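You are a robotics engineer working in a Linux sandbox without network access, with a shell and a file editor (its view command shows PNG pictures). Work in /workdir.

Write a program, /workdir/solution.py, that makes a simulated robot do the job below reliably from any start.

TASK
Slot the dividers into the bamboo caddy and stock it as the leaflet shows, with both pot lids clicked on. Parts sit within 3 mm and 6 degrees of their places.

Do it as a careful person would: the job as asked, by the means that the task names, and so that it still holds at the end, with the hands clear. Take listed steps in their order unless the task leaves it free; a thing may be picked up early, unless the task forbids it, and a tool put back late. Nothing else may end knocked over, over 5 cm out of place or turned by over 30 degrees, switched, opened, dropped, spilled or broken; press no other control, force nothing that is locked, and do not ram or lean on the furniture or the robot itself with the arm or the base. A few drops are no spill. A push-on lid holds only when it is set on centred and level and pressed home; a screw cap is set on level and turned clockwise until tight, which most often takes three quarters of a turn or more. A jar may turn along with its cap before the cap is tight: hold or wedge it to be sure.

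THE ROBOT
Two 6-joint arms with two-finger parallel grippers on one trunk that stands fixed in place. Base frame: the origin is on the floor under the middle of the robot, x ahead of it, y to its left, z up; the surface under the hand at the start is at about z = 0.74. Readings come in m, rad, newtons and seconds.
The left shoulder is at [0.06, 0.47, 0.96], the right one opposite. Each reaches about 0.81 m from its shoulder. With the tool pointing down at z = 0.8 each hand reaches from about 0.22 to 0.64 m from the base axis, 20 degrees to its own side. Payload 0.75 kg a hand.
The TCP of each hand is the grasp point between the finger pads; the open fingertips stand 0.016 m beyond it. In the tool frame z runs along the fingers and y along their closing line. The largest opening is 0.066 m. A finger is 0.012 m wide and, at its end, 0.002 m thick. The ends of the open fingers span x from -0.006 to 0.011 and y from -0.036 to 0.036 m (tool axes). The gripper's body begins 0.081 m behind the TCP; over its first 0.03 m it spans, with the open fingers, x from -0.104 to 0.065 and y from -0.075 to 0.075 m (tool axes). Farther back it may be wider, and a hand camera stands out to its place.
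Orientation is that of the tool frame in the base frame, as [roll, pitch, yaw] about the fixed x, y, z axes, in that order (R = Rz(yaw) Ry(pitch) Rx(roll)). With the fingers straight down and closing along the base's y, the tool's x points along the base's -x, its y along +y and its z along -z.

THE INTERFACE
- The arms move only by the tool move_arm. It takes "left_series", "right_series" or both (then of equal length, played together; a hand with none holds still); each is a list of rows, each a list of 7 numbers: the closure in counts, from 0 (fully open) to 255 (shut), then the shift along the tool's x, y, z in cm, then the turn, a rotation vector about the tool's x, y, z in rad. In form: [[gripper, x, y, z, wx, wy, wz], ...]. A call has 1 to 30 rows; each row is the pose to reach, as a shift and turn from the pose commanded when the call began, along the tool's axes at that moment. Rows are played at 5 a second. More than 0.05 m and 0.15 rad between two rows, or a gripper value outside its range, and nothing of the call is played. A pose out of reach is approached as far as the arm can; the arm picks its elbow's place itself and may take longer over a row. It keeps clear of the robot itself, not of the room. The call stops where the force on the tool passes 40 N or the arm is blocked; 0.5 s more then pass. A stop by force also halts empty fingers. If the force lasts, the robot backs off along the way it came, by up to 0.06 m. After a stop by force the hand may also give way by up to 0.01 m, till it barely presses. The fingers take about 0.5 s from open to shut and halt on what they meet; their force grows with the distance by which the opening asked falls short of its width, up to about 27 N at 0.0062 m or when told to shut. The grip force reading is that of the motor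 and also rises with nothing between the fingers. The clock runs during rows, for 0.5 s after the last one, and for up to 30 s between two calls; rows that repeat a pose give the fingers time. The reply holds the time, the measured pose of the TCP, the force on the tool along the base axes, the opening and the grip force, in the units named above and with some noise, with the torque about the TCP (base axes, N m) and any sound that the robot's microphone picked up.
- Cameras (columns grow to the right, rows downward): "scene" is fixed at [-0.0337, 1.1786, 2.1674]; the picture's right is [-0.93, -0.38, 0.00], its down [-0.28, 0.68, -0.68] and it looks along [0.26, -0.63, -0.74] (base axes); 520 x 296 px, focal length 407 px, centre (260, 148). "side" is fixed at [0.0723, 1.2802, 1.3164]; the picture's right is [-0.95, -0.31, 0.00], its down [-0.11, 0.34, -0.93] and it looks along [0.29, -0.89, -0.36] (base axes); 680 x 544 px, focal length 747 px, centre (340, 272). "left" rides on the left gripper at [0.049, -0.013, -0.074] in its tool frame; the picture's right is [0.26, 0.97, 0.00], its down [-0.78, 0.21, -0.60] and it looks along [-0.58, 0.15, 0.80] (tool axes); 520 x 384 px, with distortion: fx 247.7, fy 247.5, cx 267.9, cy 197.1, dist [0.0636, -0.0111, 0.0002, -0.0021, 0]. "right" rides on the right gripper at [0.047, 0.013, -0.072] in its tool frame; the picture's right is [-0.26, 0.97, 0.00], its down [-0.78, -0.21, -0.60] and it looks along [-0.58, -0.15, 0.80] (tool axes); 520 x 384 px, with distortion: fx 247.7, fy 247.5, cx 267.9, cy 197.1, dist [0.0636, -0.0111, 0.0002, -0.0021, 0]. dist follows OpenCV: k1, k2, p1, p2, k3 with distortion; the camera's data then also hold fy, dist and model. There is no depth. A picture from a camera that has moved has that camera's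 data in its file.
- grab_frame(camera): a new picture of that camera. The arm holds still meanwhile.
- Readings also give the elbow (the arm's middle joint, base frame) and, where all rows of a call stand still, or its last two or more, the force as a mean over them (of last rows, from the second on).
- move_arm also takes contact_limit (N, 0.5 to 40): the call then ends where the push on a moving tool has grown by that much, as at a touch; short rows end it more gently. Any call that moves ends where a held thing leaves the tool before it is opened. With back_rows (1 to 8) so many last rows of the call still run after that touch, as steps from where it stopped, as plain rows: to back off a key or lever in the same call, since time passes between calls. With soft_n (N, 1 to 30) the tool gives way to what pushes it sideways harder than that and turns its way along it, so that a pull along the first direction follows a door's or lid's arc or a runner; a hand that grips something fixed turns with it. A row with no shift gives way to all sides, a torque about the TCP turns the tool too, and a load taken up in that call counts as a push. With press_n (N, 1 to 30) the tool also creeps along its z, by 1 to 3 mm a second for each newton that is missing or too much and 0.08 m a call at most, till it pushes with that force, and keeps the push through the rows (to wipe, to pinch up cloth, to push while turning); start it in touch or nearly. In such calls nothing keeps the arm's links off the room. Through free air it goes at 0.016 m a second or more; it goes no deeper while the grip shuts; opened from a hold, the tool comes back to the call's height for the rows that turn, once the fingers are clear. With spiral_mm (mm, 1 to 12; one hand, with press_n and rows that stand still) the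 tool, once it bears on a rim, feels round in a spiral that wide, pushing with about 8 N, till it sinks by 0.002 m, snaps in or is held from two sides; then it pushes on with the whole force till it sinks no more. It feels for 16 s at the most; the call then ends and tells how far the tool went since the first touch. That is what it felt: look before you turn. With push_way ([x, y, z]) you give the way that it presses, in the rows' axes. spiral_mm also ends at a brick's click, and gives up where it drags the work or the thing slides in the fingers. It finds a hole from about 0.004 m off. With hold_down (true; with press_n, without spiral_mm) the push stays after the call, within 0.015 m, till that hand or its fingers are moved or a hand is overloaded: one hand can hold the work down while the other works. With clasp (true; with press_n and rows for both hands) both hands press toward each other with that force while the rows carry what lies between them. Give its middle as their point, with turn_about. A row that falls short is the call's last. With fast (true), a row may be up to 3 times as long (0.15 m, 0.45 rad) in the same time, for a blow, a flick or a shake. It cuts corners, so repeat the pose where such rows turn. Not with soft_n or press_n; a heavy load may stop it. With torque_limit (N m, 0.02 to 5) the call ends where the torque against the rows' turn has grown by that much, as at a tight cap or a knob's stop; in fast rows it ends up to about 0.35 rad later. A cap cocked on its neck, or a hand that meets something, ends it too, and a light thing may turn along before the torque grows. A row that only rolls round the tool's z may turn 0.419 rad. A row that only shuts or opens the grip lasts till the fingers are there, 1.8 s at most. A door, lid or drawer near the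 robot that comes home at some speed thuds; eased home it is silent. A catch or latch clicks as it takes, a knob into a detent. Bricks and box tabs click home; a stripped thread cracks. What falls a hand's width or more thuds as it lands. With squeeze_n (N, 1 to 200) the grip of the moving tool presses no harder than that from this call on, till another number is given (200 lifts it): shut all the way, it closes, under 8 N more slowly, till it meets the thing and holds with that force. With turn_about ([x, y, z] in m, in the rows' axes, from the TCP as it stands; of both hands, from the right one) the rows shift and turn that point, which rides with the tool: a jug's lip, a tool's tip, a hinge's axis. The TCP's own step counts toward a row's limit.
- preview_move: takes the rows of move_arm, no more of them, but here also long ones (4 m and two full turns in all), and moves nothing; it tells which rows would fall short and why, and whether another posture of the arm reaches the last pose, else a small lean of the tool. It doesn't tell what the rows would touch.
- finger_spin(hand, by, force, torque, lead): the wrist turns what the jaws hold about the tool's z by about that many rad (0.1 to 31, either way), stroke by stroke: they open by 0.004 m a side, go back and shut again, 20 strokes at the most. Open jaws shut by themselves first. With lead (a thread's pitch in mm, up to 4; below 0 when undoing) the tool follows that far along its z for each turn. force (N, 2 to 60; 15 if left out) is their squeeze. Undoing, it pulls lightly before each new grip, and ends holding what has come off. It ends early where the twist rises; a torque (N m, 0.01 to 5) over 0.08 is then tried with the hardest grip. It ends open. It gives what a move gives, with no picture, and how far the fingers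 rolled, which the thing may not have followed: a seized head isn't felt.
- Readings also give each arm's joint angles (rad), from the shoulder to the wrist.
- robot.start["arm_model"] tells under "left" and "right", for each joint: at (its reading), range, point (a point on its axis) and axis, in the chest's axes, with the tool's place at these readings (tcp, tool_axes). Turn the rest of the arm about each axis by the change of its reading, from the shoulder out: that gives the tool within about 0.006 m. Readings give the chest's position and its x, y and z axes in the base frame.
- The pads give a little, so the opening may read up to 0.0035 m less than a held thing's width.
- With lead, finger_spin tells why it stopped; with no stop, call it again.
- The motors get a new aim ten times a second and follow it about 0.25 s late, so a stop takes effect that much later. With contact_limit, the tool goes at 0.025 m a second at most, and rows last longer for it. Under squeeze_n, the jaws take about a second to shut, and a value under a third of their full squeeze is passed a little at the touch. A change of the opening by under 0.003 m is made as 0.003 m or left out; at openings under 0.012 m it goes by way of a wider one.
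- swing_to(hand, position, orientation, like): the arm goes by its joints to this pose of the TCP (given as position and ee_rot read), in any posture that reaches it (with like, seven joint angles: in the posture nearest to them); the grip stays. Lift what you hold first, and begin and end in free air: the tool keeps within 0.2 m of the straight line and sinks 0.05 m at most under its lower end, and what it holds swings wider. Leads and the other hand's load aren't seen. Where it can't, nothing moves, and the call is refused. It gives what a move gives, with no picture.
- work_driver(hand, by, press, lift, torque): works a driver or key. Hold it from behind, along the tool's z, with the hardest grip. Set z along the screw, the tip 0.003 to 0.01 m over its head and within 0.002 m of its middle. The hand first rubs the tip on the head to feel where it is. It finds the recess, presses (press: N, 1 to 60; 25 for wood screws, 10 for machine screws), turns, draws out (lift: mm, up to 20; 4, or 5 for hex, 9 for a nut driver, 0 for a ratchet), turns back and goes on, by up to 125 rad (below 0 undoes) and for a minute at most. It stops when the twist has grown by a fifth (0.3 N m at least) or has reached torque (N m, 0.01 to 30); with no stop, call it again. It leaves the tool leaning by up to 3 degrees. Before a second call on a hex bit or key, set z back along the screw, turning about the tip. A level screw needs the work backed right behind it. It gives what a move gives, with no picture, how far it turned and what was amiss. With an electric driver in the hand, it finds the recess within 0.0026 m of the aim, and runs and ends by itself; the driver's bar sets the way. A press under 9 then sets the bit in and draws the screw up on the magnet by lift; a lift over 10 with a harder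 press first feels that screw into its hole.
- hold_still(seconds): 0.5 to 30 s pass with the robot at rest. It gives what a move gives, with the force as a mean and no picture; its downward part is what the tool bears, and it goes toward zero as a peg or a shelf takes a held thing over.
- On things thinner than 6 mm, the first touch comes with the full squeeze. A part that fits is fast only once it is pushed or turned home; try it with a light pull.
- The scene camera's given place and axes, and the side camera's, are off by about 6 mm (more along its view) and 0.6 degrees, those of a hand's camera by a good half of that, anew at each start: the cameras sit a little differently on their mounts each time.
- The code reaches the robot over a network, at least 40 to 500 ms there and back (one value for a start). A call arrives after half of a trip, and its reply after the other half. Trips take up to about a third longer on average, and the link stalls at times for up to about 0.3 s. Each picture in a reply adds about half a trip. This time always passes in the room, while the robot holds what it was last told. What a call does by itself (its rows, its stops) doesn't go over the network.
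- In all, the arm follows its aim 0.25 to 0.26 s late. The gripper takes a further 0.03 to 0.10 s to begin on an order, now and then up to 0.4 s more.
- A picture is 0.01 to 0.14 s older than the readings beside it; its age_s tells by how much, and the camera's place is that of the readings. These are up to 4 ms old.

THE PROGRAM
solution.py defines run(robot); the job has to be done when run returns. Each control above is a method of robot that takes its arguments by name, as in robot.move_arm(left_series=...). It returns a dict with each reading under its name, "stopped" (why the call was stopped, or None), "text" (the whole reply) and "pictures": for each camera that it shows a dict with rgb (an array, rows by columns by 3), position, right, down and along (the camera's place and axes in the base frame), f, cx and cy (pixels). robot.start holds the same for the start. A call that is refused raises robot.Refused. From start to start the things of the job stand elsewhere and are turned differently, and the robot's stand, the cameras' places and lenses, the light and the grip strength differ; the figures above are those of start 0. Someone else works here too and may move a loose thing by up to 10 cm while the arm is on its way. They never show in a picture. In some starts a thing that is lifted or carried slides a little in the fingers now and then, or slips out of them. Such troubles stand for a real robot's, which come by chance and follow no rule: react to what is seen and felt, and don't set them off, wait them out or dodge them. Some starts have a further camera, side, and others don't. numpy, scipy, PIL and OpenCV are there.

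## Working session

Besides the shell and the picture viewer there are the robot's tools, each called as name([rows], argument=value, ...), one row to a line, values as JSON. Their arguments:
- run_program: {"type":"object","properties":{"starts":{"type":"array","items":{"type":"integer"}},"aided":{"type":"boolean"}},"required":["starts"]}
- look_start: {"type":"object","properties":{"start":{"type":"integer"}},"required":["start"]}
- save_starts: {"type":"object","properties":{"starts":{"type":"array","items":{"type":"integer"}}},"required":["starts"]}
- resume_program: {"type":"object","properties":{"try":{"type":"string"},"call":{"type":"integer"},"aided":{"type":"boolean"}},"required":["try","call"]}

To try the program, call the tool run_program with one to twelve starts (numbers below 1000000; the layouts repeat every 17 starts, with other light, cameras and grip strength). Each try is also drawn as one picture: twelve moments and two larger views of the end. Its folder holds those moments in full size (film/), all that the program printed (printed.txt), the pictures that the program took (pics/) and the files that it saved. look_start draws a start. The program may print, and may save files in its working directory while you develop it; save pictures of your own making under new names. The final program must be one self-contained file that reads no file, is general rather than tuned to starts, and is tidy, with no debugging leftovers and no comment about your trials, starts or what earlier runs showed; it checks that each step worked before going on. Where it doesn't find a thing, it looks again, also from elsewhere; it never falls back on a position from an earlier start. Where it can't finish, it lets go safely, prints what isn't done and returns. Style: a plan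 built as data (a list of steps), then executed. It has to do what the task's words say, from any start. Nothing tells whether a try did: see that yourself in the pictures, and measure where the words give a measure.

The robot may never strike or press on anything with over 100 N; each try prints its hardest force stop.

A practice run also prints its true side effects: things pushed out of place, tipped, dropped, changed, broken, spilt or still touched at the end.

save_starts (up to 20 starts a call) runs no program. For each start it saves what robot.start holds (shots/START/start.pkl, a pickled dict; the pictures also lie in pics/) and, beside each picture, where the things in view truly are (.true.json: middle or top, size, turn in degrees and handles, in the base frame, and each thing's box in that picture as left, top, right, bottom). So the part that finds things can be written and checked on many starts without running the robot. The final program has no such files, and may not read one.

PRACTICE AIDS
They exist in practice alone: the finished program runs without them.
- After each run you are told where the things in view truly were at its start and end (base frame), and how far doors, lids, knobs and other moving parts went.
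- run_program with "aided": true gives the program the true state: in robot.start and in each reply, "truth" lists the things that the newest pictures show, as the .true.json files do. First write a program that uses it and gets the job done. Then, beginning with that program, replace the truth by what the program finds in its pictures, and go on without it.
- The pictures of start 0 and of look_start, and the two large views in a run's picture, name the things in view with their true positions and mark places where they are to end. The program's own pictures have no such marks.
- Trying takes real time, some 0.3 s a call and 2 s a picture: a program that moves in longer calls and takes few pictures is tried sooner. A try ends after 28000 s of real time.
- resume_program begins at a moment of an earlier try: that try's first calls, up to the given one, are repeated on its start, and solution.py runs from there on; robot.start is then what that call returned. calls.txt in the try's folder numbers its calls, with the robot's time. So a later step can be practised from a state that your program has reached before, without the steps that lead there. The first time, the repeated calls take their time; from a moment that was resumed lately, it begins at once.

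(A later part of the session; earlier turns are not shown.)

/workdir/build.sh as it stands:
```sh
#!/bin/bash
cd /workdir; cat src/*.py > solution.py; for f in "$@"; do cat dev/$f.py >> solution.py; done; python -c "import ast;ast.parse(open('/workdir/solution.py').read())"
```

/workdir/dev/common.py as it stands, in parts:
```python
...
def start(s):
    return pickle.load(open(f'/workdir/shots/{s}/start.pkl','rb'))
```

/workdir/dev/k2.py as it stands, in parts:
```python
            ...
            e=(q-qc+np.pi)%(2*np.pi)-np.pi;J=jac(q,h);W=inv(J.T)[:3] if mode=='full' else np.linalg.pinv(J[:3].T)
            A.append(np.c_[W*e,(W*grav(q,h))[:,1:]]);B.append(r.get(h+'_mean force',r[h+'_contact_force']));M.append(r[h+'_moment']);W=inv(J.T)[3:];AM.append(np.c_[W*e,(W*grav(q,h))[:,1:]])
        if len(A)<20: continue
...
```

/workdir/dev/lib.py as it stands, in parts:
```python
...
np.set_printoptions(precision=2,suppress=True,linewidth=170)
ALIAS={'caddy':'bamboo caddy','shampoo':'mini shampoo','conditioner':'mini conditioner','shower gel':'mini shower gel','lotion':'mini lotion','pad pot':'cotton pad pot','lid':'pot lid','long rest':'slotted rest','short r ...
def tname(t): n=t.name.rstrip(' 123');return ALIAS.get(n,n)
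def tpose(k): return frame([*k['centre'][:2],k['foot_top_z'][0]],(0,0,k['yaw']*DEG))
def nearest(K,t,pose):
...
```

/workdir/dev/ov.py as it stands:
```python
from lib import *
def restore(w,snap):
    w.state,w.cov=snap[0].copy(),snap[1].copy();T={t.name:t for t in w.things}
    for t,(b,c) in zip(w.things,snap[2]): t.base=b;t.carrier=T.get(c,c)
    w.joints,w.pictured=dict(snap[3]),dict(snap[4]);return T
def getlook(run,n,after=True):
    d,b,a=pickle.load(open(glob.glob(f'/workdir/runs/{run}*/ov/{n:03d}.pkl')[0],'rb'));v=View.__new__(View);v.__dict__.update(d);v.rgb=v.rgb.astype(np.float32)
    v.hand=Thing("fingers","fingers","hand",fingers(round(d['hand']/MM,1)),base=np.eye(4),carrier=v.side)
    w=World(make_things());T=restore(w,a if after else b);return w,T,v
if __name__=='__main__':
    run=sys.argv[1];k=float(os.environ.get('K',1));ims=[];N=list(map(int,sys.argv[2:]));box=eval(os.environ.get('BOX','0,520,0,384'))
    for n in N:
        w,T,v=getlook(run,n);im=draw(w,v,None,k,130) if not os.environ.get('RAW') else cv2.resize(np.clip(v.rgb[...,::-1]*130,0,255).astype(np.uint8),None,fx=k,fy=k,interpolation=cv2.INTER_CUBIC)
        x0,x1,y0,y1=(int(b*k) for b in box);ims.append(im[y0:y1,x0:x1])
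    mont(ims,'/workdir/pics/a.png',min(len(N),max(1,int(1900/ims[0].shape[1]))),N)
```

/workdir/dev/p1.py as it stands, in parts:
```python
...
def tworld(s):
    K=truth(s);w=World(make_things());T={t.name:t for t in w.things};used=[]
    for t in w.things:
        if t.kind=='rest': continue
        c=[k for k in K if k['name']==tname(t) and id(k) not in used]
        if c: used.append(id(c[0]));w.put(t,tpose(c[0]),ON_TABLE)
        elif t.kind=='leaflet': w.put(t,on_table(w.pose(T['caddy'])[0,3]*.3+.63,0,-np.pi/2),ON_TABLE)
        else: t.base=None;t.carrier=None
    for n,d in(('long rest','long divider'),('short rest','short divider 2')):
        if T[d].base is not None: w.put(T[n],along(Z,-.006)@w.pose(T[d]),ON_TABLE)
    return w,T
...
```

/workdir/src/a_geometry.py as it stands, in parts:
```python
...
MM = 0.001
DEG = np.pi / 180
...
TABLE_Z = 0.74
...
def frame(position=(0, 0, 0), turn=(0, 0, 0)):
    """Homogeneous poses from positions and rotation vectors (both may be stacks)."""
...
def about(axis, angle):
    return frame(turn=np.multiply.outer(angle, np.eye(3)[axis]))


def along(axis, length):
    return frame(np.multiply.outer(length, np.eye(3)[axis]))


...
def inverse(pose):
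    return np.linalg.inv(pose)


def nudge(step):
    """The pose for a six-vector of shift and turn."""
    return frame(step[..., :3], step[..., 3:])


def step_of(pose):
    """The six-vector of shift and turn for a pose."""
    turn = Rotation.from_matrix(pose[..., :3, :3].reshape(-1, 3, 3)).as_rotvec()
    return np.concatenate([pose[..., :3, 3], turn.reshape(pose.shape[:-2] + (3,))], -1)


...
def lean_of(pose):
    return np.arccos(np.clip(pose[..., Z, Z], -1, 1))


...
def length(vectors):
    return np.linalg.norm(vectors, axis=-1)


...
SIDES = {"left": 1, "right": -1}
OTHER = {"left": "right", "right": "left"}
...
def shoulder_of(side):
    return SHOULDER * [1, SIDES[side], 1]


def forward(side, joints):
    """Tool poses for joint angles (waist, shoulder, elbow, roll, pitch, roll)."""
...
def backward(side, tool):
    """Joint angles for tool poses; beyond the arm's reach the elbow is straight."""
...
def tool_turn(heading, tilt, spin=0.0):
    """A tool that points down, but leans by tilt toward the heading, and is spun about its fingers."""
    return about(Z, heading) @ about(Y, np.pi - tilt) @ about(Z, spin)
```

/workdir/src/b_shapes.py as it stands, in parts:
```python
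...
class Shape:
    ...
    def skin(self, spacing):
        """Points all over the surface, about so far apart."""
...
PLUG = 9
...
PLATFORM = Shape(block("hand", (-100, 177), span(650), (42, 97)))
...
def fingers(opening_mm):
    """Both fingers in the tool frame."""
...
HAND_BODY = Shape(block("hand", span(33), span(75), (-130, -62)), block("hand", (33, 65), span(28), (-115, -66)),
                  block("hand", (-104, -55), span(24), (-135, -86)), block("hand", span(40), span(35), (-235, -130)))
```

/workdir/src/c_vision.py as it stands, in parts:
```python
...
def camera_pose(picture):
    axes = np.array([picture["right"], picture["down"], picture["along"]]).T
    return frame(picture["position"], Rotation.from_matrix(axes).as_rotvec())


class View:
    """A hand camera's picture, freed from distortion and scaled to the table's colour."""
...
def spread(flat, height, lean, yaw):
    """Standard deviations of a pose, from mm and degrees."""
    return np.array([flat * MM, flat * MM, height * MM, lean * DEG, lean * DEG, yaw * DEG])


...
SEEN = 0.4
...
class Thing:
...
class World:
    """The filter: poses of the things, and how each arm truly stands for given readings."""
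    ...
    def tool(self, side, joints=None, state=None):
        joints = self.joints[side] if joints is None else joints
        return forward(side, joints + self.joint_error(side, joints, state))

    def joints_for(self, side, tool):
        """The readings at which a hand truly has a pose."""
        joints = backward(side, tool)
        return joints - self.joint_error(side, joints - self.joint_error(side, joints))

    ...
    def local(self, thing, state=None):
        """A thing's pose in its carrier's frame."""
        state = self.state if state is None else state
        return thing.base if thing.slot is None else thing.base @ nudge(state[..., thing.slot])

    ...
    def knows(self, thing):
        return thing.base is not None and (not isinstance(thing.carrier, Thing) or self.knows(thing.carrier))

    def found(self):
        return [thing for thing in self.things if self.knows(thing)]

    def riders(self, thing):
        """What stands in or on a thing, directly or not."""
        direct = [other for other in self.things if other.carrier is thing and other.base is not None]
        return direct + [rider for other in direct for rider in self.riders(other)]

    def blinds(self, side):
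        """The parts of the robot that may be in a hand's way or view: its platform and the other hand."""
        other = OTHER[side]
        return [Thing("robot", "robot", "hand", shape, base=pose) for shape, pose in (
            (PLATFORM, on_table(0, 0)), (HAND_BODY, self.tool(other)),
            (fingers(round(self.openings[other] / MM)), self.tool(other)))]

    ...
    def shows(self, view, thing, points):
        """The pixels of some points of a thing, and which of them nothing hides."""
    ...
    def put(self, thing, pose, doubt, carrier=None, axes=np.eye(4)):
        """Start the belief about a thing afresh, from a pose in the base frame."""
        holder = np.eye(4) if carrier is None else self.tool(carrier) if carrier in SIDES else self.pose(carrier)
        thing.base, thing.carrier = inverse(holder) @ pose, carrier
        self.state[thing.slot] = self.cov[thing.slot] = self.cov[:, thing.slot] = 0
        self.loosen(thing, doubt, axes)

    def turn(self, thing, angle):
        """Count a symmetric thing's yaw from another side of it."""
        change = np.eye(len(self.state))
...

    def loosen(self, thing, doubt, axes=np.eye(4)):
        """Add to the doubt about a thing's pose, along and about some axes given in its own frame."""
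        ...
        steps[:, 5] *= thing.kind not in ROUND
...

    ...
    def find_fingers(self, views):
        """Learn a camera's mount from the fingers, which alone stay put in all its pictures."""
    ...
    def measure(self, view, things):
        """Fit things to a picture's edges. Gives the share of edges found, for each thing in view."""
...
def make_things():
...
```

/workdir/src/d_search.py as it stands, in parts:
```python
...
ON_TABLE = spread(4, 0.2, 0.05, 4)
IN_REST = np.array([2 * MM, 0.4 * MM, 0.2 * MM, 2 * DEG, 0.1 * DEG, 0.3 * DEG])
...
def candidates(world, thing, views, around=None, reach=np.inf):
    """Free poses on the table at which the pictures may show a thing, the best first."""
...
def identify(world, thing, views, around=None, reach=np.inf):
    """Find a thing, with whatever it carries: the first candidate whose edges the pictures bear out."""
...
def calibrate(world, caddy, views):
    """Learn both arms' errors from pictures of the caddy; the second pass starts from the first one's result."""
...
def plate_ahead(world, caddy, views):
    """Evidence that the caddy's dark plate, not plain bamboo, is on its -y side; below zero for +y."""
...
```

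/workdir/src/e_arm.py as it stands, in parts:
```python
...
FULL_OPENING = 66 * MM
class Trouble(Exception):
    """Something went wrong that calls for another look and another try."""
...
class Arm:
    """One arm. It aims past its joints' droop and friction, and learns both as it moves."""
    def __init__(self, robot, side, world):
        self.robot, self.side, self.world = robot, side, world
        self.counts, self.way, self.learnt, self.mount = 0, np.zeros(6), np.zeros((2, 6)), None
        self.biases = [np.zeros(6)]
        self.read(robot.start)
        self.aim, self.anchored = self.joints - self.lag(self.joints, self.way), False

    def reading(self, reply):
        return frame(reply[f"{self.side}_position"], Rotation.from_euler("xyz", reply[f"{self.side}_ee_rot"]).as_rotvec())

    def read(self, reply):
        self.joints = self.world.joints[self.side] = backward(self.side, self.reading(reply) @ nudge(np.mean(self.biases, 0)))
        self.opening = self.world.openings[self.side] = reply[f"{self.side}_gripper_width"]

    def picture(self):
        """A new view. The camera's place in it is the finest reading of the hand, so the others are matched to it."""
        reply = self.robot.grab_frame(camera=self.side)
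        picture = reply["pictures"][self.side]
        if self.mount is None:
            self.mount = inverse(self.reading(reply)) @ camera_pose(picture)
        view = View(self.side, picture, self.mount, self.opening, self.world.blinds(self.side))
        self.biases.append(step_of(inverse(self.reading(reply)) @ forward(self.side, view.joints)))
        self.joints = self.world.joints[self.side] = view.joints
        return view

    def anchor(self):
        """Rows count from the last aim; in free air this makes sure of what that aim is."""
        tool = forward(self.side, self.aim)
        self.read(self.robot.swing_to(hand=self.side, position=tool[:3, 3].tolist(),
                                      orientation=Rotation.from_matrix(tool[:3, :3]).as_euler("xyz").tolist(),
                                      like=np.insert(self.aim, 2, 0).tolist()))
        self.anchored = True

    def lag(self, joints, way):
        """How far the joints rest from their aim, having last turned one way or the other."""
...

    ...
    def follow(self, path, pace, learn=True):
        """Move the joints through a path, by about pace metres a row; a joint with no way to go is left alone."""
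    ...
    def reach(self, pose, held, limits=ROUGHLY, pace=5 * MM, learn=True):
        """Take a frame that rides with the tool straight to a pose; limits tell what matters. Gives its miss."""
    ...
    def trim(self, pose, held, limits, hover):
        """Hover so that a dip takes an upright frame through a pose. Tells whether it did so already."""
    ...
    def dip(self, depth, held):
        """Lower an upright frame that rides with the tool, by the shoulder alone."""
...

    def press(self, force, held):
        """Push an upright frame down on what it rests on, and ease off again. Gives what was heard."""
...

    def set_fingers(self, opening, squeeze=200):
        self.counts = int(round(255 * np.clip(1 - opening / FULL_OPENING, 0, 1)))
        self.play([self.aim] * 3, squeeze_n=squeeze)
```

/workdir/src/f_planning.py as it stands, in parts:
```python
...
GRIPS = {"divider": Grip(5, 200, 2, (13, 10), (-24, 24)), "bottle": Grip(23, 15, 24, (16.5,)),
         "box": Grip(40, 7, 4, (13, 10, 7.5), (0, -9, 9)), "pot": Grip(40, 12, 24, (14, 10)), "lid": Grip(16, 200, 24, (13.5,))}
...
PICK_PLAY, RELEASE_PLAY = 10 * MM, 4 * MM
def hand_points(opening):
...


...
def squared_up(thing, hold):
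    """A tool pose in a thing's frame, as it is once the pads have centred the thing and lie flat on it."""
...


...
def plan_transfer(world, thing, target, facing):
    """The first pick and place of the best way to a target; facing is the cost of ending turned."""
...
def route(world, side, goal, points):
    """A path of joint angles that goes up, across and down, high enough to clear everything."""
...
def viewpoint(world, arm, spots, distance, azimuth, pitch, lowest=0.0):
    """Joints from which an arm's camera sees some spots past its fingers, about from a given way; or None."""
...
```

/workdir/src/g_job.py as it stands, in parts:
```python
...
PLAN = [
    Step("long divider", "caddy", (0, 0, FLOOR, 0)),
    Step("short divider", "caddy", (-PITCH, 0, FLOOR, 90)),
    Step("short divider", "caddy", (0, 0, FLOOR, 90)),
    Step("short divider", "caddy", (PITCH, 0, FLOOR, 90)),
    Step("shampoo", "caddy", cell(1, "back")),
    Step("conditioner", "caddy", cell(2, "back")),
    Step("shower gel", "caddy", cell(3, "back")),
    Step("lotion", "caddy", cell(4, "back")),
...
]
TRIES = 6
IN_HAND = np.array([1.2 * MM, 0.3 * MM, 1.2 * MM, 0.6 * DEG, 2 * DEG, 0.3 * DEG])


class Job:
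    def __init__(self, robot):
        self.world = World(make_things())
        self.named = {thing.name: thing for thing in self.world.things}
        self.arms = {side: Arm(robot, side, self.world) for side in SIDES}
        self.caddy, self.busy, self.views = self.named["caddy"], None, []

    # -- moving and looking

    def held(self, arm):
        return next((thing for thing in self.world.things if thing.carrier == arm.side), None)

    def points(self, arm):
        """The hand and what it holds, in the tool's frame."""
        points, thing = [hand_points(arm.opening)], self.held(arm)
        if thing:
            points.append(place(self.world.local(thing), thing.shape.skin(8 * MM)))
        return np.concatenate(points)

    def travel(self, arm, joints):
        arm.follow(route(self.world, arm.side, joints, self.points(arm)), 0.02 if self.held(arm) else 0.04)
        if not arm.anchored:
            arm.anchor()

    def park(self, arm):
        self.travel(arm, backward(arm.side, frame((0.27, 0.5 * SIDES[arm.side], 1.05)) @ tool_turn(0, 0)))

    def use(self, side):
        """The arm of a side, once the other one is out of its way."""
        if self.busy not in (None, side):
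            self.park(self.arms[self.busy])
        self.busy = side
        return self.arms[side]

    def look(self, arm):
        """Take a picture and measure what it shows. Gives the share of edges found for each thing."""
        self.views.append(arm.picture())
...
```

```bash
cd /workdir && python - <<'E'
p='src/e_arm.py';s=open(p).read()
s=s.replace('''        self.counts, self.way, self.learnt, self.mount = 0, np.zeros(6), np.zeros((2, 6)), None
        self.biases = [np.zeros(6)]
''','''        self.counts, self.way, self.learnt, self.biases = 0, np.zeros(6), np.zeros((2, 6)), [np.zeros(6)]
        self.mount = inverse(self.reading(robot.start)) @ camera_pose(robot.start["pictures"][side])
''')
s=s.replace('''        picture = reply["pictures"][self.side]
        if self.mount is None:
            self.mount = inverse(self.reading(reply)) @ camera_pose(picture)
        view = View(self.side, picture, self.mount, self.opening, self.world.blinds(self.side))
''','''        view = View(self.side, reply["pictures"][self.side], self.mount, self.opening, self.world.blinds(self.side))
''')
open(p,'w').write(s)
p='src/g_job.py';s=open(p).read()
head=s[:s.index("TRIES = 6")]
open(p,'w').write(head+'''TRIES = 6
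IN_HAND = np.array([1.2 * MM, 0.3 * MM, 1.2 * MM, 0.6 * DEG, 2 * DEG, 0.3 * DEG])
SLIDING = np.array([1 * MM, 0.15 * MM, 1 * MM, 0.3 * DEG, 3 * DEG, 0.15 * DEG])
NUDGED = spread(1, 0, 0, 0.5)
HOVER = 4 * MM
TCP = np.eye(4)


def fit_limits(thing):
    """How far off a thing may be, along and about its own axes, and still go into its place."""
    if thing.kind == "divider":
        half = thing.shape.high[X]
        return np.array([1.5 * MM, 0.35 * MM, 2.5 * MM, 1.2 * DEG, 1.8 * MM / half, 0.35 * MM / half])
    return spread(0.4, 2.5, 1, 10) if thing.kind == "lid" else spread(1, 2.5, 1.5, 1.5)


class Job:
    def __init__(self, robot):
        self.world = World(make_things())
        self.named = {thing.name: thing for thing in self.world.things}
        self.arms = {side: Arm(robot, side, self.world) for side in SIDES}
        self.caddy, self.out, self.views = self.named["caddy"], set(SIDES), []

    # -- moving and looking

    def held(self, arm):
        return next((thing for thing in self.world.things if thing.carrier == arm.side), None)

    def points(self, arm):
        """The hand and what it holds, in the tool's frame."""
        points, thing = [hand_points(arm.opening)], self.held(arm)
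        if thing:
            points.append(place(self.world.local(thing), thing.shape.skin(8 * MM)))
        return np.concatenate(points)

    def travel(self, arm, joints):
        self.out.add(arm.side)
        arm.follow(route(self.world, arm.side, joints, self.points(arm)), 0.02 if self.held(arm) else 0.04)
        if not arm.anchored:
            arm.anchor()

    def park(self, side):
        if side in self.out:
            self.travel(self.arms[side], backward(side, frame((0.27, 0.5 * SIDES[side], 1.05)) @ tool_turn(0, 0)))
            self.out.remove(side)

    def look(self, arm):
        """Take a picture and measure what it shows. Gives the share of edges found for each thing."""
        self.views.append(arm.picture())
        return self.world.measure(self.views[-1], [thing for thing in self.world.found() if thing.kind != "leaflet"])

    def face(self, side, spots, distance, swing, pitch, lowest=0.0):
        """Aim a camera at some spots, swung aside from the way the arm reaches to them. Gives the arm, if it can."""
        arm, spots = self.arms[side], np.atleast_2d(spots)
        away = spots.mean(0) - shoulder_of(side)
        joints = viewpoint(self.world, arm, spots, distance, np.arctan2(away[Y], away[X]) + swing, pitch, lowest)
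        if joints is None:
            return None
        self.travel(arm, joints)
        if arm.counts:
            arm.set_fingers(FULL_OPENING)
        return arm

    def pictures(self, side, shots, lowest):
        """Pictures for a list of (spots, distance, swing, pitch)."""
        self.park(OTHER[side])
        views = [arm.picture() for shot in shots if (arm := self.face(side, *shot, lowest))]
        self.views += views
        return views

    def sweep(self, side, swing):
        """Pictures of one half of the table, from well above everything."""
        spots = [np.array([x, y * SIDES[side], 0.76]) for y in (0.42, 0.12) for x in (0.32, 0.58)]
        return self.pictures(side, [(spot, 0.38, turn, 25 * DEG) for turn, order in ((swing, 1), (-swing, -1))
                                    for spot in spots[::order]], 0.92)

    def survey(self):
        """Calibrate both arms and find everything."""
        world = self.world
        for arm in self.arms.values():
            arm.aim = backward(arm.side, along(Z, 0.03) @ forward(arm.side, arm.joints))
            arm.anchor()
        for side in SIDES:
            world.find_fingers(self.sweep(side, 50 * DEG))
        leaflet = self.named["leaflet"]
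        world.put(leaflet, next(candidates(world, leaflet, self.views)), ON_TABLE)
        world.put(self.caddy, next(candidates(world, self.caddy, self.views)), ON_TABLE)
        middle = world.pose(self.caddy)[:3, 3] + (0, 0, 0.02)
        for side in list(SIDES)[::-1]:
            self.pictures(side, [(middle, 0.22, swing * DEG, 30 * DEG) for swing in (-120, -45, 45, 120)], 0.87)
        if not calibrate(world, self.caddy, self.views):
            raise Trouble("the caddy isn't seen")
        if plate_ahead(world, self.caddy, self.views) < 0:
            world.turn(self.caddy, np.pi)
        for thing in world.things:
            if thing.kind == "divider":
                world.loosen(thing, IN_REST)
        loose = [thing for thing in world.things if thing.base is None]
        for thing in sorted(loose, key=lambda thing: thing.kind in ("rest", "lid")):
            if not identify(world, thing, self.views):
                print("missing", thing.name)

    # -- picking and placing

    def pick(self, arm, thing, grasp):
        world, grip = self.world, GRIPS[thing.kind]

        def over(height):
            return along(Z, height) @ world.pose(thing) @ grasp

        self.park(OTHER[arm.side])
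        self.travel(arm, world.joints_for(arm.side, over(0.07)))
        arm.set_fingers(grip.width * MM + PICK_PLAY + 6 * MM)
        self.look(arm)
        arm.reach(over(0.026), TCP)
        world.loosen(thing, NUDGED)
        if self.look(arm).get(thing, 0) < SEEN:
            raise Trouble(f"the {thing.name} isn't where it was")
        arm.set_fingers(grip.width * MM + PICK_PLAY)
        for height in (0.018, 0.007, 0):
            arm.reach(over(height), TCP)
        arm.set_fingers(0, grip.squeeze)
        if not -4.5 * MM < arm.opening - grip.width * MM < 2.5 * MM:
            raise Trouble(f"the fingers missed the {thing.name}")
        hold = inverse(world.pose(thing)) @ world.tool(arm.side)
        world.put(thing, world.tool(arm.side) @ inverse(squared_up(thing, hold)), IN_HAND, arm.side, hold)
        arm.reach(along(Z, 0.025) @ world.tool(arm.side), TCP, learn=False)
        if self.look(arm).get(thing, 0) < SEEN:
            raise Trouble(f"the {thing.name} isn't seen in the hand")

    def place(self, arm, thing, base, seat):
        world, limits = self.world, fit_limits(thing)
        foot = thing.shape.corners[thing.shape.corners[:, Z] < 0.1 * MM]
        entry = PLUG * MM if thing.kind == "lid" else 0 if base is None else base.shape.height - seat[Z, 3]

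        def goal(height=0.0):
            return along(Z, height) @ (seat if base is None else world.pose(base) @ seat)

        def lower(height, learn=False):
            return arm.reach(goal(height), world.local(thing), limits, 3 * MM, learn)

        def watch(touched=False):
            if touched:
                world.loosen(thing, SLIDING, inverse(world.local(thing)))
                for below in {base, self.caddy} - {None}:
                    world.loosen(below, NUDGED)
            for eye in eyes:
                self.look(eye)
            return place(inverse(goal()) @ world.pose(thing), foot)[:, Z].max()

        self.travel(arm, world.joints_for(arm.side, goal(entry + 0.03) @ inverse(world.local(thing))))
        eyes = [arm]
        watch(True)
        lower(entry + 0.014, True)
        spots = place(goal(entry + 3 * MM), foot[::max(1, len(foot) // 8)])
        eyes += filter(None, [self.face(OTHER[arm.side], spots, 0.19, 0, 45 * DEG)])
        watch()
        for _ in range(5):
            lower(entry + HOVER + 2 * MM, True)
            for _ in range(3):
                if arm.trim(goal(entry), world.local(thing), limits, HOVER):
                    break
                watch()
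            arm.dip(place(inverse(goal(entry)) @ world.pose(thing), foot)[:, Z].max() + 4 * MM, world.local(thing))
            if watch(True) < entry - 2 * MM:
                break
            lower(entry + 0.012)
            watch(True)
        else:
            raise Trouble(f"the {thing.name} doesn't go in")
        for height in np.arange(entry - 0.011, 0, -7 * MM if thing.kind == "divider" else -0.015):
            lower(height)
            if thing.kind == "divider":
                watch(True)
        lower(-1.5 * MM)
        if thing.kind == "lid":
            for force in (10, 20, 30, 40):
                arm.press(force, world.local(thing))
            arm.follow([arm.joints - 0.1 * DEG * np.eye(6)[1]], 1, learn=False)
        watch(True)
        pose = world.pose(thing)
        arm.set_fingers(GRIPS[thing.kind].width * MM + RELEASE_PLAY)
        world.put(thing, pose, spread(1, 1.5, 1.5, 1.5), base)
        if base:
            world.loosen(self.caddy if base.kind == "pot" else base, NUDGED)
        arm.reach(along(Z, 0.025) @ world.tool(arm.side), TCP, learn=False)
        arm.set_fingers(FULL_OPENING)
        watch()

    def carry_out(self, step):
        world, base = self.world, self.named[step.base]
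        spare = [thing for thing in world.found() if thing.name.startswith(step.part) and thing not in world.riders(self.caddy)]
        thing = spare[0]
        for _ in range(3):
            way = plan_transfer(world, thing, world.pose(base) @ step.seat, 0)
            carrier, seat = way.stopover or (base, step.seat)
            arm = self.arms[way.side]
            self.pick(arm, thing, way.grasp)
            self.place(arm, thing, carrier, seat @ about(Z, way.turn))
            if not way.stopover:
                return


def run(robot):
    job = Job(robot)
    job.survey()
    for step in PLAN:
        job.carry_out(step)
    for side in SIDES:
        job.park(side)
''')
E
cat > dev/footer.py <<'E'


# ======== dev footer
import pickle,time,traceback,sys,os,builtins
np.set_printoptions(precision=1,suppress=True,linewidth=200,formatter={'float':lambda x:'%.1f'%x})
_log=open('log.txt','w');_S={'n':0,'calls':0,'truth':None,'t':0,'goal':None};_M=[]
def L(*a): builtins.print(*a,file=_log,flush=True)
def print(*a): L('##',*a)
class _R:
    def __init__(s,r): s.r=r;s.start=r.start;s.Refused=r.Refused
    def __getattr__(s,n):
        def f(**k):
            r=getattr(s.r,n)(**k);_S['calls']+=1;_S['t']=r.get('time',_S['t'])
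            if n!='grab_frame': _S['last']=r
            else: _S['truth']=r.get('truth')
            x=[l for l in r['text'].split('\n') if not any(l.startswith(p) for p in('time','left_','right_','chest','left ','right ','stops so far'))]
            if x and n!='grab_frame': L('   text:',*x)
            return r
        return f
def _f(T): s=step_of(T);return np.r_[s[:3]/MM,s[3:]/DEG]
def _wrap(c,n,after=None,before=None):
    o=getattr(c,n)
    def f(s,*a,**k):
        b=before(s,*a,**k) if before else None
        r=o(s,*a,**k)
        if after: after(s,r,b,*a,**k)
        return r
    setattr(c,n,f)
def _snap(w): return w.state.copy(),w.cov.copy(),[(t.base,t.carrier.name if isinstance(t.carrier,Thing) else t.carrier) for t in w.things],dict(w.joints),dict(w.pictured)
_AL={'caddy':'bamboo caddy','shampoo':'mini shampoo','conditioner':'mini conditioner','shower gel':'mini shower gel','lotion':'mini lotion','pad pot':'cotton pad pot','lid':'pot lid','long rest':'slotted rest','short rest':'slotted rest'}
def _true(w,t):
    K=_S['truth'];K=K['things'] if isinstance(K,dict) else K or []
    n=t.name.rstrip(' 123');c=[k for k in K if k['name']==_AL.get(n,n)];m=place(w.pose(t),t.shape.middle[None])[0]
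    if c: k=min(c,key=lambda k:length(k['centre']-m));return k,(m-k['centre'])/MM
def _short(n): return n.replace('divider','d').replace(' ','')
def _saveview(v,b,w):
    _S['n']+=1;os.makedirs('ov',exist_ok=True);d=dict(v.__dict__);d['rgb']=v.rgb.astype(np.float16);d['hand']=_open(v);d['blinds']=[b.base for b in v.blinds]+[w.openings[OTHER[v.side]]]
    pickle.dump((d,b,_snap(w)),open('ov/%03d.pkl'%_S['n'],'wb'))
def _open(v): return 2*np.abs(v.hand.shape.solids[0].corners[0,1])
def _look(j,r,b,arm,*a,**k):
    v=j.views[-1];w=j.world;f=_S.get('focus');_saveview(v,b,w);o=[]
    if f and w.knows(f):
        if _S['goal']:
            base,seat=_S['goal'];o+=['| rel',_f(inverse(seat if base is None else w.pose(base)@seat)@w.pose(f))]
        if f.carrier in SIDES: o+=['hand',_f(inverse(w.local(f))@f.base)[[0,1,2,4]]*-1]
        x=_true(w,f)
        if x: o+=['| err',x[1],'tilt',x[0]['tilt'],'z',np.array(x[0]['foot_top_z'])/MM-740]
    L('  look',_S['n'],arm.side[0],' '.join('%s=%d'%(_short(t.name),100*x) for t,x in r.items() if t is f or x<.45),*o)
_wrap(Job,'look',_look,lambda j,*a,**k:_snap(j.world))
def _F(a): return np.array(_S['last'][a.side+'_contact_force']).round().astype(int)
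_wrap(Arm,'reach',lambda a,r,b,pose,*x,**k:L('    reach z=%.1f'%((pose[2,3]-TABLE_Z)/MM),np.r_[r[:3]/MM,r[3:]/DEG],'F',_F(a)))
_wrap(Arm,'trim',lambda a,r,b,*x,**k:L('    trim',_S['calls']-b),lambda *a,**k:_S['calls'])
_wrap(Arm,'dip',lambda a,r,b,d,*x,**k:L('    dip %.1f went %.1f'%(d/MM,(b-forward(a.side,a.joints)[2,3])/MM),_F(a)),lambda a,*x,**k:forward(a.side,a.joints)[2,3])
_wrap(Arm,'press',lambda a,r,b,d,*x,**k:L('    press %.1f went'%d,(forward(a.side,a.joints)[:3,3]-b)/MM,_F(a)),lambda a,*x,**k:forward(a.side,a.joints)[:3,3])
_wrap(Arm,'follow',lambda a,r,b,path,pace,learn=True:_M.append((a.side,b,path[-1],a.joints.copy(),a.aim.copy(),a.way.copy(),learn,len(path),pace)),lambda a,*x,**k:a.joints.copy())
_wrap(Arm,'play',lambda a,r,b,*x,**k:_M.append((a.side,a.joints.copy(),a.aim.copy(),_S['last'][a.side+'_contact_force'],_S['last'][a.side+'_moment'])))
_wrap(Arm,'set_fingers',lambda a,r,b,o,*x:o or L('    fingers -> %.1f'%(a.opening/MM),_S['last'][a.side+'_finger_force']))
def _pick0(j,arm,t,g): _S['focus']=t;_S['goal']=None;L('PICK',t.name,arm.side,'tilt %d'%(lean_of(g@about(X,np.pi))/DEG+.5),'^' if g[2,0]>.01 else 'v',g[:3,3]/MM,'call',_S['calls'],'t',_S['t'])
_wrap(Job,'pick',None,_pick0)
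def _place0(j,arm,t,b,s): _S['goal']=b,s;L('PLACE',t.name,b and b.name,s[:3,3]/MM,'call',_S['calls'])
_wrap(Job,'place',None,_place0)
_run=run
def run(robot):
    t0=time.time()
    try: _run(_R(robot))
    except Exception: L(traceback.format_exc()[-900:]);builtins.print(traceback.format_exc()[-200:])
    pickle.dump(_M,open('moves.pkl','wb'))
    builtins.print('calls',_S['calls'],'clock',_S['t'],'cpu',round(time.process_time()),'wall',round(time.time()-t0))
E
python - <<'E'
p='/workdir/dev/ov.py';s=open(p).read()
s=s.replace("    w=World(make_things());T=restore","""    B=d['blinds'];v.blinds=[Thing('robot','robot','hand',sh,base=x) for sh,x in zip((PLATFORM,HAND_BODY,fingers(round(B[3]/MM))),B)]
    w=World(make_things());T=restore""")
open(p,'w').write(s)
E
./build.sh footer
```

```text
(no output)
```

run_program(starts=[9], aided=true)

```text
start 9: the program ran to its end; ended at 12 s after 6 calls; force stops 0; side effects: none; picture: runs/014_start9/film.png
truly, at the start (base frame, m): bamboo caddy middle [0.415, 0.154, 0.762], turned -95.0 degrees; long divider middle [0.229, 0.132, 0.764], turned -87.0 degrees; short divider middle [0.268, 0.362, 0.764], turned -92.0 degrees; short divider middle [0.308, 0.361, 0.764], turned -92.0 degrees; short divider middle [0.348, 0.359, 0.764], turned -92.0 degrees; mini shampoo middle [0.388, -0.123, 0.785], turned -76.0 degrees; mini conditioner middle [0.28, -0.208, 0.785], turned -95.0 degrees; mini shower gel middle [0.325, -0.298, 0.785], turned 55.0 degrees; mini lotion middle [0.545, 0.204, 0.785], turned -46.0 degrees; swab pot middle [0.493, 0.485, 0.769], turned 117.0 degrees; cotton pad pot middle [0.279, 0.564, 0.769], turned 71.0 degrees; shower cap box middle [0.28, -0.015, 0.77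], turned 128.0 degrees; bath cube box middle [0.489, -0.183, 0.77], turned -149.0 degrees; pot lid middle [0.322, 0.491, 0.754], turned -44.0 degrees; pot lid middle [0.518, 0.34, 0.754], turned -175.0 degrees; slotted rest middle [0.229, 0.132, 0.748], turned -87.0 degrees
truly, at the end (base frame, m): bamboo caddy middle [0.415, 0.154, 0.762], turned -95.0 degrees; long divider middle [0.229, 0.132, 0.764], turned -87.0 degrees; short divider middle [0.268, 0.362, 0.764], turned -92.0 degrees; short divider middle [0.308, 0.361, 0.764], turned -92.0 degrees; short divider middle [0.348, 0.359, 0.764], turned -92.0 degrees; mini shampoo middle [0.388, -0.123, 0.785], turned -76.0 degrees; mini conditioner middle [0.28, -0.208, 0.785], turned -95.0 degrees; mini shower gel middle [0.325, -0.298, 0.785], turned 55.0 degrees; mini lotion middle [0.545, 0.204, 0.785], turned -46.0 degrees; swab pot middle [0.493, 0.485, 0.769], turned 117.0 degrees; cotton pad pot middle [0.279, 0.564, 0.769], turned 71.0 degrees; shower cap box middle [0.28, -0.015, 0.77], turned 128.0 degrees; bath cube box middle [0.489, -0.183, 0.77], turned -149.0 degrees; pot lid middle [0.322, 0.491, 0.754], turned -44.0 degrees; pot lid middle [0.518, 0.34, 0.754], turned -175.0 degrees; slotted rest middle [0.308, 0.361, 0.748], turned -92.0 degrees
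eading
    return frame(reply[f"{self.side}_position"], Rotation.from_euler("xyz", reply[f"{self.side}_ee_rot"]).as_rotvec())
                 ~~~~~^^^^^^^^^^^^^^^^^^^^^^^^^
KeyError: 'left_position'

calls 6 clock 11.3 cpu 1 wall 6
```

```bash
cd /workdir && python - <<'E'
p='src/e_arm.py';s=open(p).read()
a=s.index("        self.mount = inverse(self.reading(robot.start))");b=s.index("    def anchor(self):")
s=s[:a]+'''        self.read(robot.start)
        self.mount = inverse(self.reading) @ camera_pose(robot.start["pictures"][side])
        self.aim, self.anchored = self.joints - self.lag(self.joints, self.way), False

    def read(self, reply):
        turn = Rotation.from_euler("xyz", reply[f"{self.side}_ee_rot"]).as_rotvec()
        self.reading = frame(reply[f"{self.side}_position"], turn)
        self.joints = self.world.joints[self.side] = backward(self.side, self.reading @ nudge(np.median(self.biases, 0)))
        self.opening = self.world.openings[self.side] = reply[f"{self.side}_gripper_width"]

    def picture(self):
        """A new view. The camera's place in it is the finest reading of the hand, so the others are matched to it."""
        picture = self.robot.grab_frame(camera=self.side)["pictures"][self.side]
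        view = View(self.side, picture, self.mount, self.opening, self.world.blinds(self.side))
        self.biases.append(step_of(inverse(self.reading) @ forward(self.side, view.joints)))
        self.joints = self.world.joints[self.side] = view.joints
        return view

'''+s[b:]
open(p,'w').write(s)
E
./build.sh footer
```

```text
(no output)
```

run_program(starts=[9], aided=true)

```text
start 9: the program ran to its end; ended at 693 s after 312 calls; force stops 0; side effects: caddy short is still touched; picture: runs/015_start9/film.png
truly, at the start (base frame, m): bamboo caddy middle [0.415, 0.154, 0.762], turned -95.0 degrees; long divider middle [0.229, 0.132, 0.764], turned -87.0 degrees; short divider middle [0.268, 0.362, 0.764], turned -92.0 degrees; short divider middle [0.308, 0.361, 0.764], turned -92.0 degrees; short divider middle [0.348, 0.359, 0.764], turned -92.0 degrees; mini shampoo middle [0.388, -0.123, 0.785], turned -76.0 degrees; mini conditioner middle [0.28, -0.208, 0.785], turned -95.0 degrees; mini shower gel middle [0.325, -0.298, 0.785], turned 55.0 degrees; mini lotion middle [0.545, 0.204, 0.785], turned -46.0 degrees; swab pot middle [0.493, 0.485, 0.769], turned 117.0 degrees; cotton pad pot middle [0.279, 0.564, 0.769], turned 71.0 degrees; shower cap box middle [0.28, -0.015, 0.77], turned 128.0 degrees; bath cube box middle [0.489, -0.183, 0.77], turned -149.0 degrees; pot lid middle [0.322, 0.491, 0.754], turned -44.0 degrees; pot lid middle [0.518, 0.34, 0.754], turned -175.0 degrees; slotted rest middle [0.229, 0.132, 0.748], turned -87.0 degrees
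truly, at the end (base frame, m): bamboo caddy middle [0.415, 0.154, 0.762], turned -95.0 degrees; long divider middle [0.416, 0.155, 0.766], turned 85.0 degrees; short divider middle [0.269, 0.362, 0.764], turned -92.0 degrees; short divider middle [0.309, 0.361, 0.764], turned -92.0 degrees; short divider middle [0.421, 0.206, 0.812], turned 176.0 degrees; mini shampoo middle [0.388, -0.123, 0.785], turned -76.0 degrees; mini conditioner middle [0.28, -0.208, 0.785], turned -95.0 degrees; mini shower gel middle [0.325, -0.298, 0.785], turned 55.0 degrees; mini lotion middle [0.545, 0.204, 0.785], turned -46.0 degrees; swab pot middle [0.493, 0.485, 0.769], turned 117.0 degrees; cotton pad pot middle [0.279, 0.564, 0.769], turned 71.0 degrees; shower cap box middle [0.28, -0.015, 0.77], turned 128.0 degrees; bath cube box middle [0.489, -0.183, 0.77], turned -149.0 degrees; pot lid middle [0.322, 0.491, 0.754], turned -44.0 degrees; pot lid middle [0.518, 0.34, 0.754], turned -175.0 degrees; slotted rest middle [0.309, 0.361, 0.748], turned -92.0 degrees
e "solution.py", line 1510, in f
    r=o(s,*a,**k)
  File "solution.py", line 1445, in place
    raise Trouble(f"the {thing.name} doesn't go in")
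<run_path>.Trouble: the short divider 1 doesn't go in

calls 312 clock 691.8 cpu 49 wall 513
```

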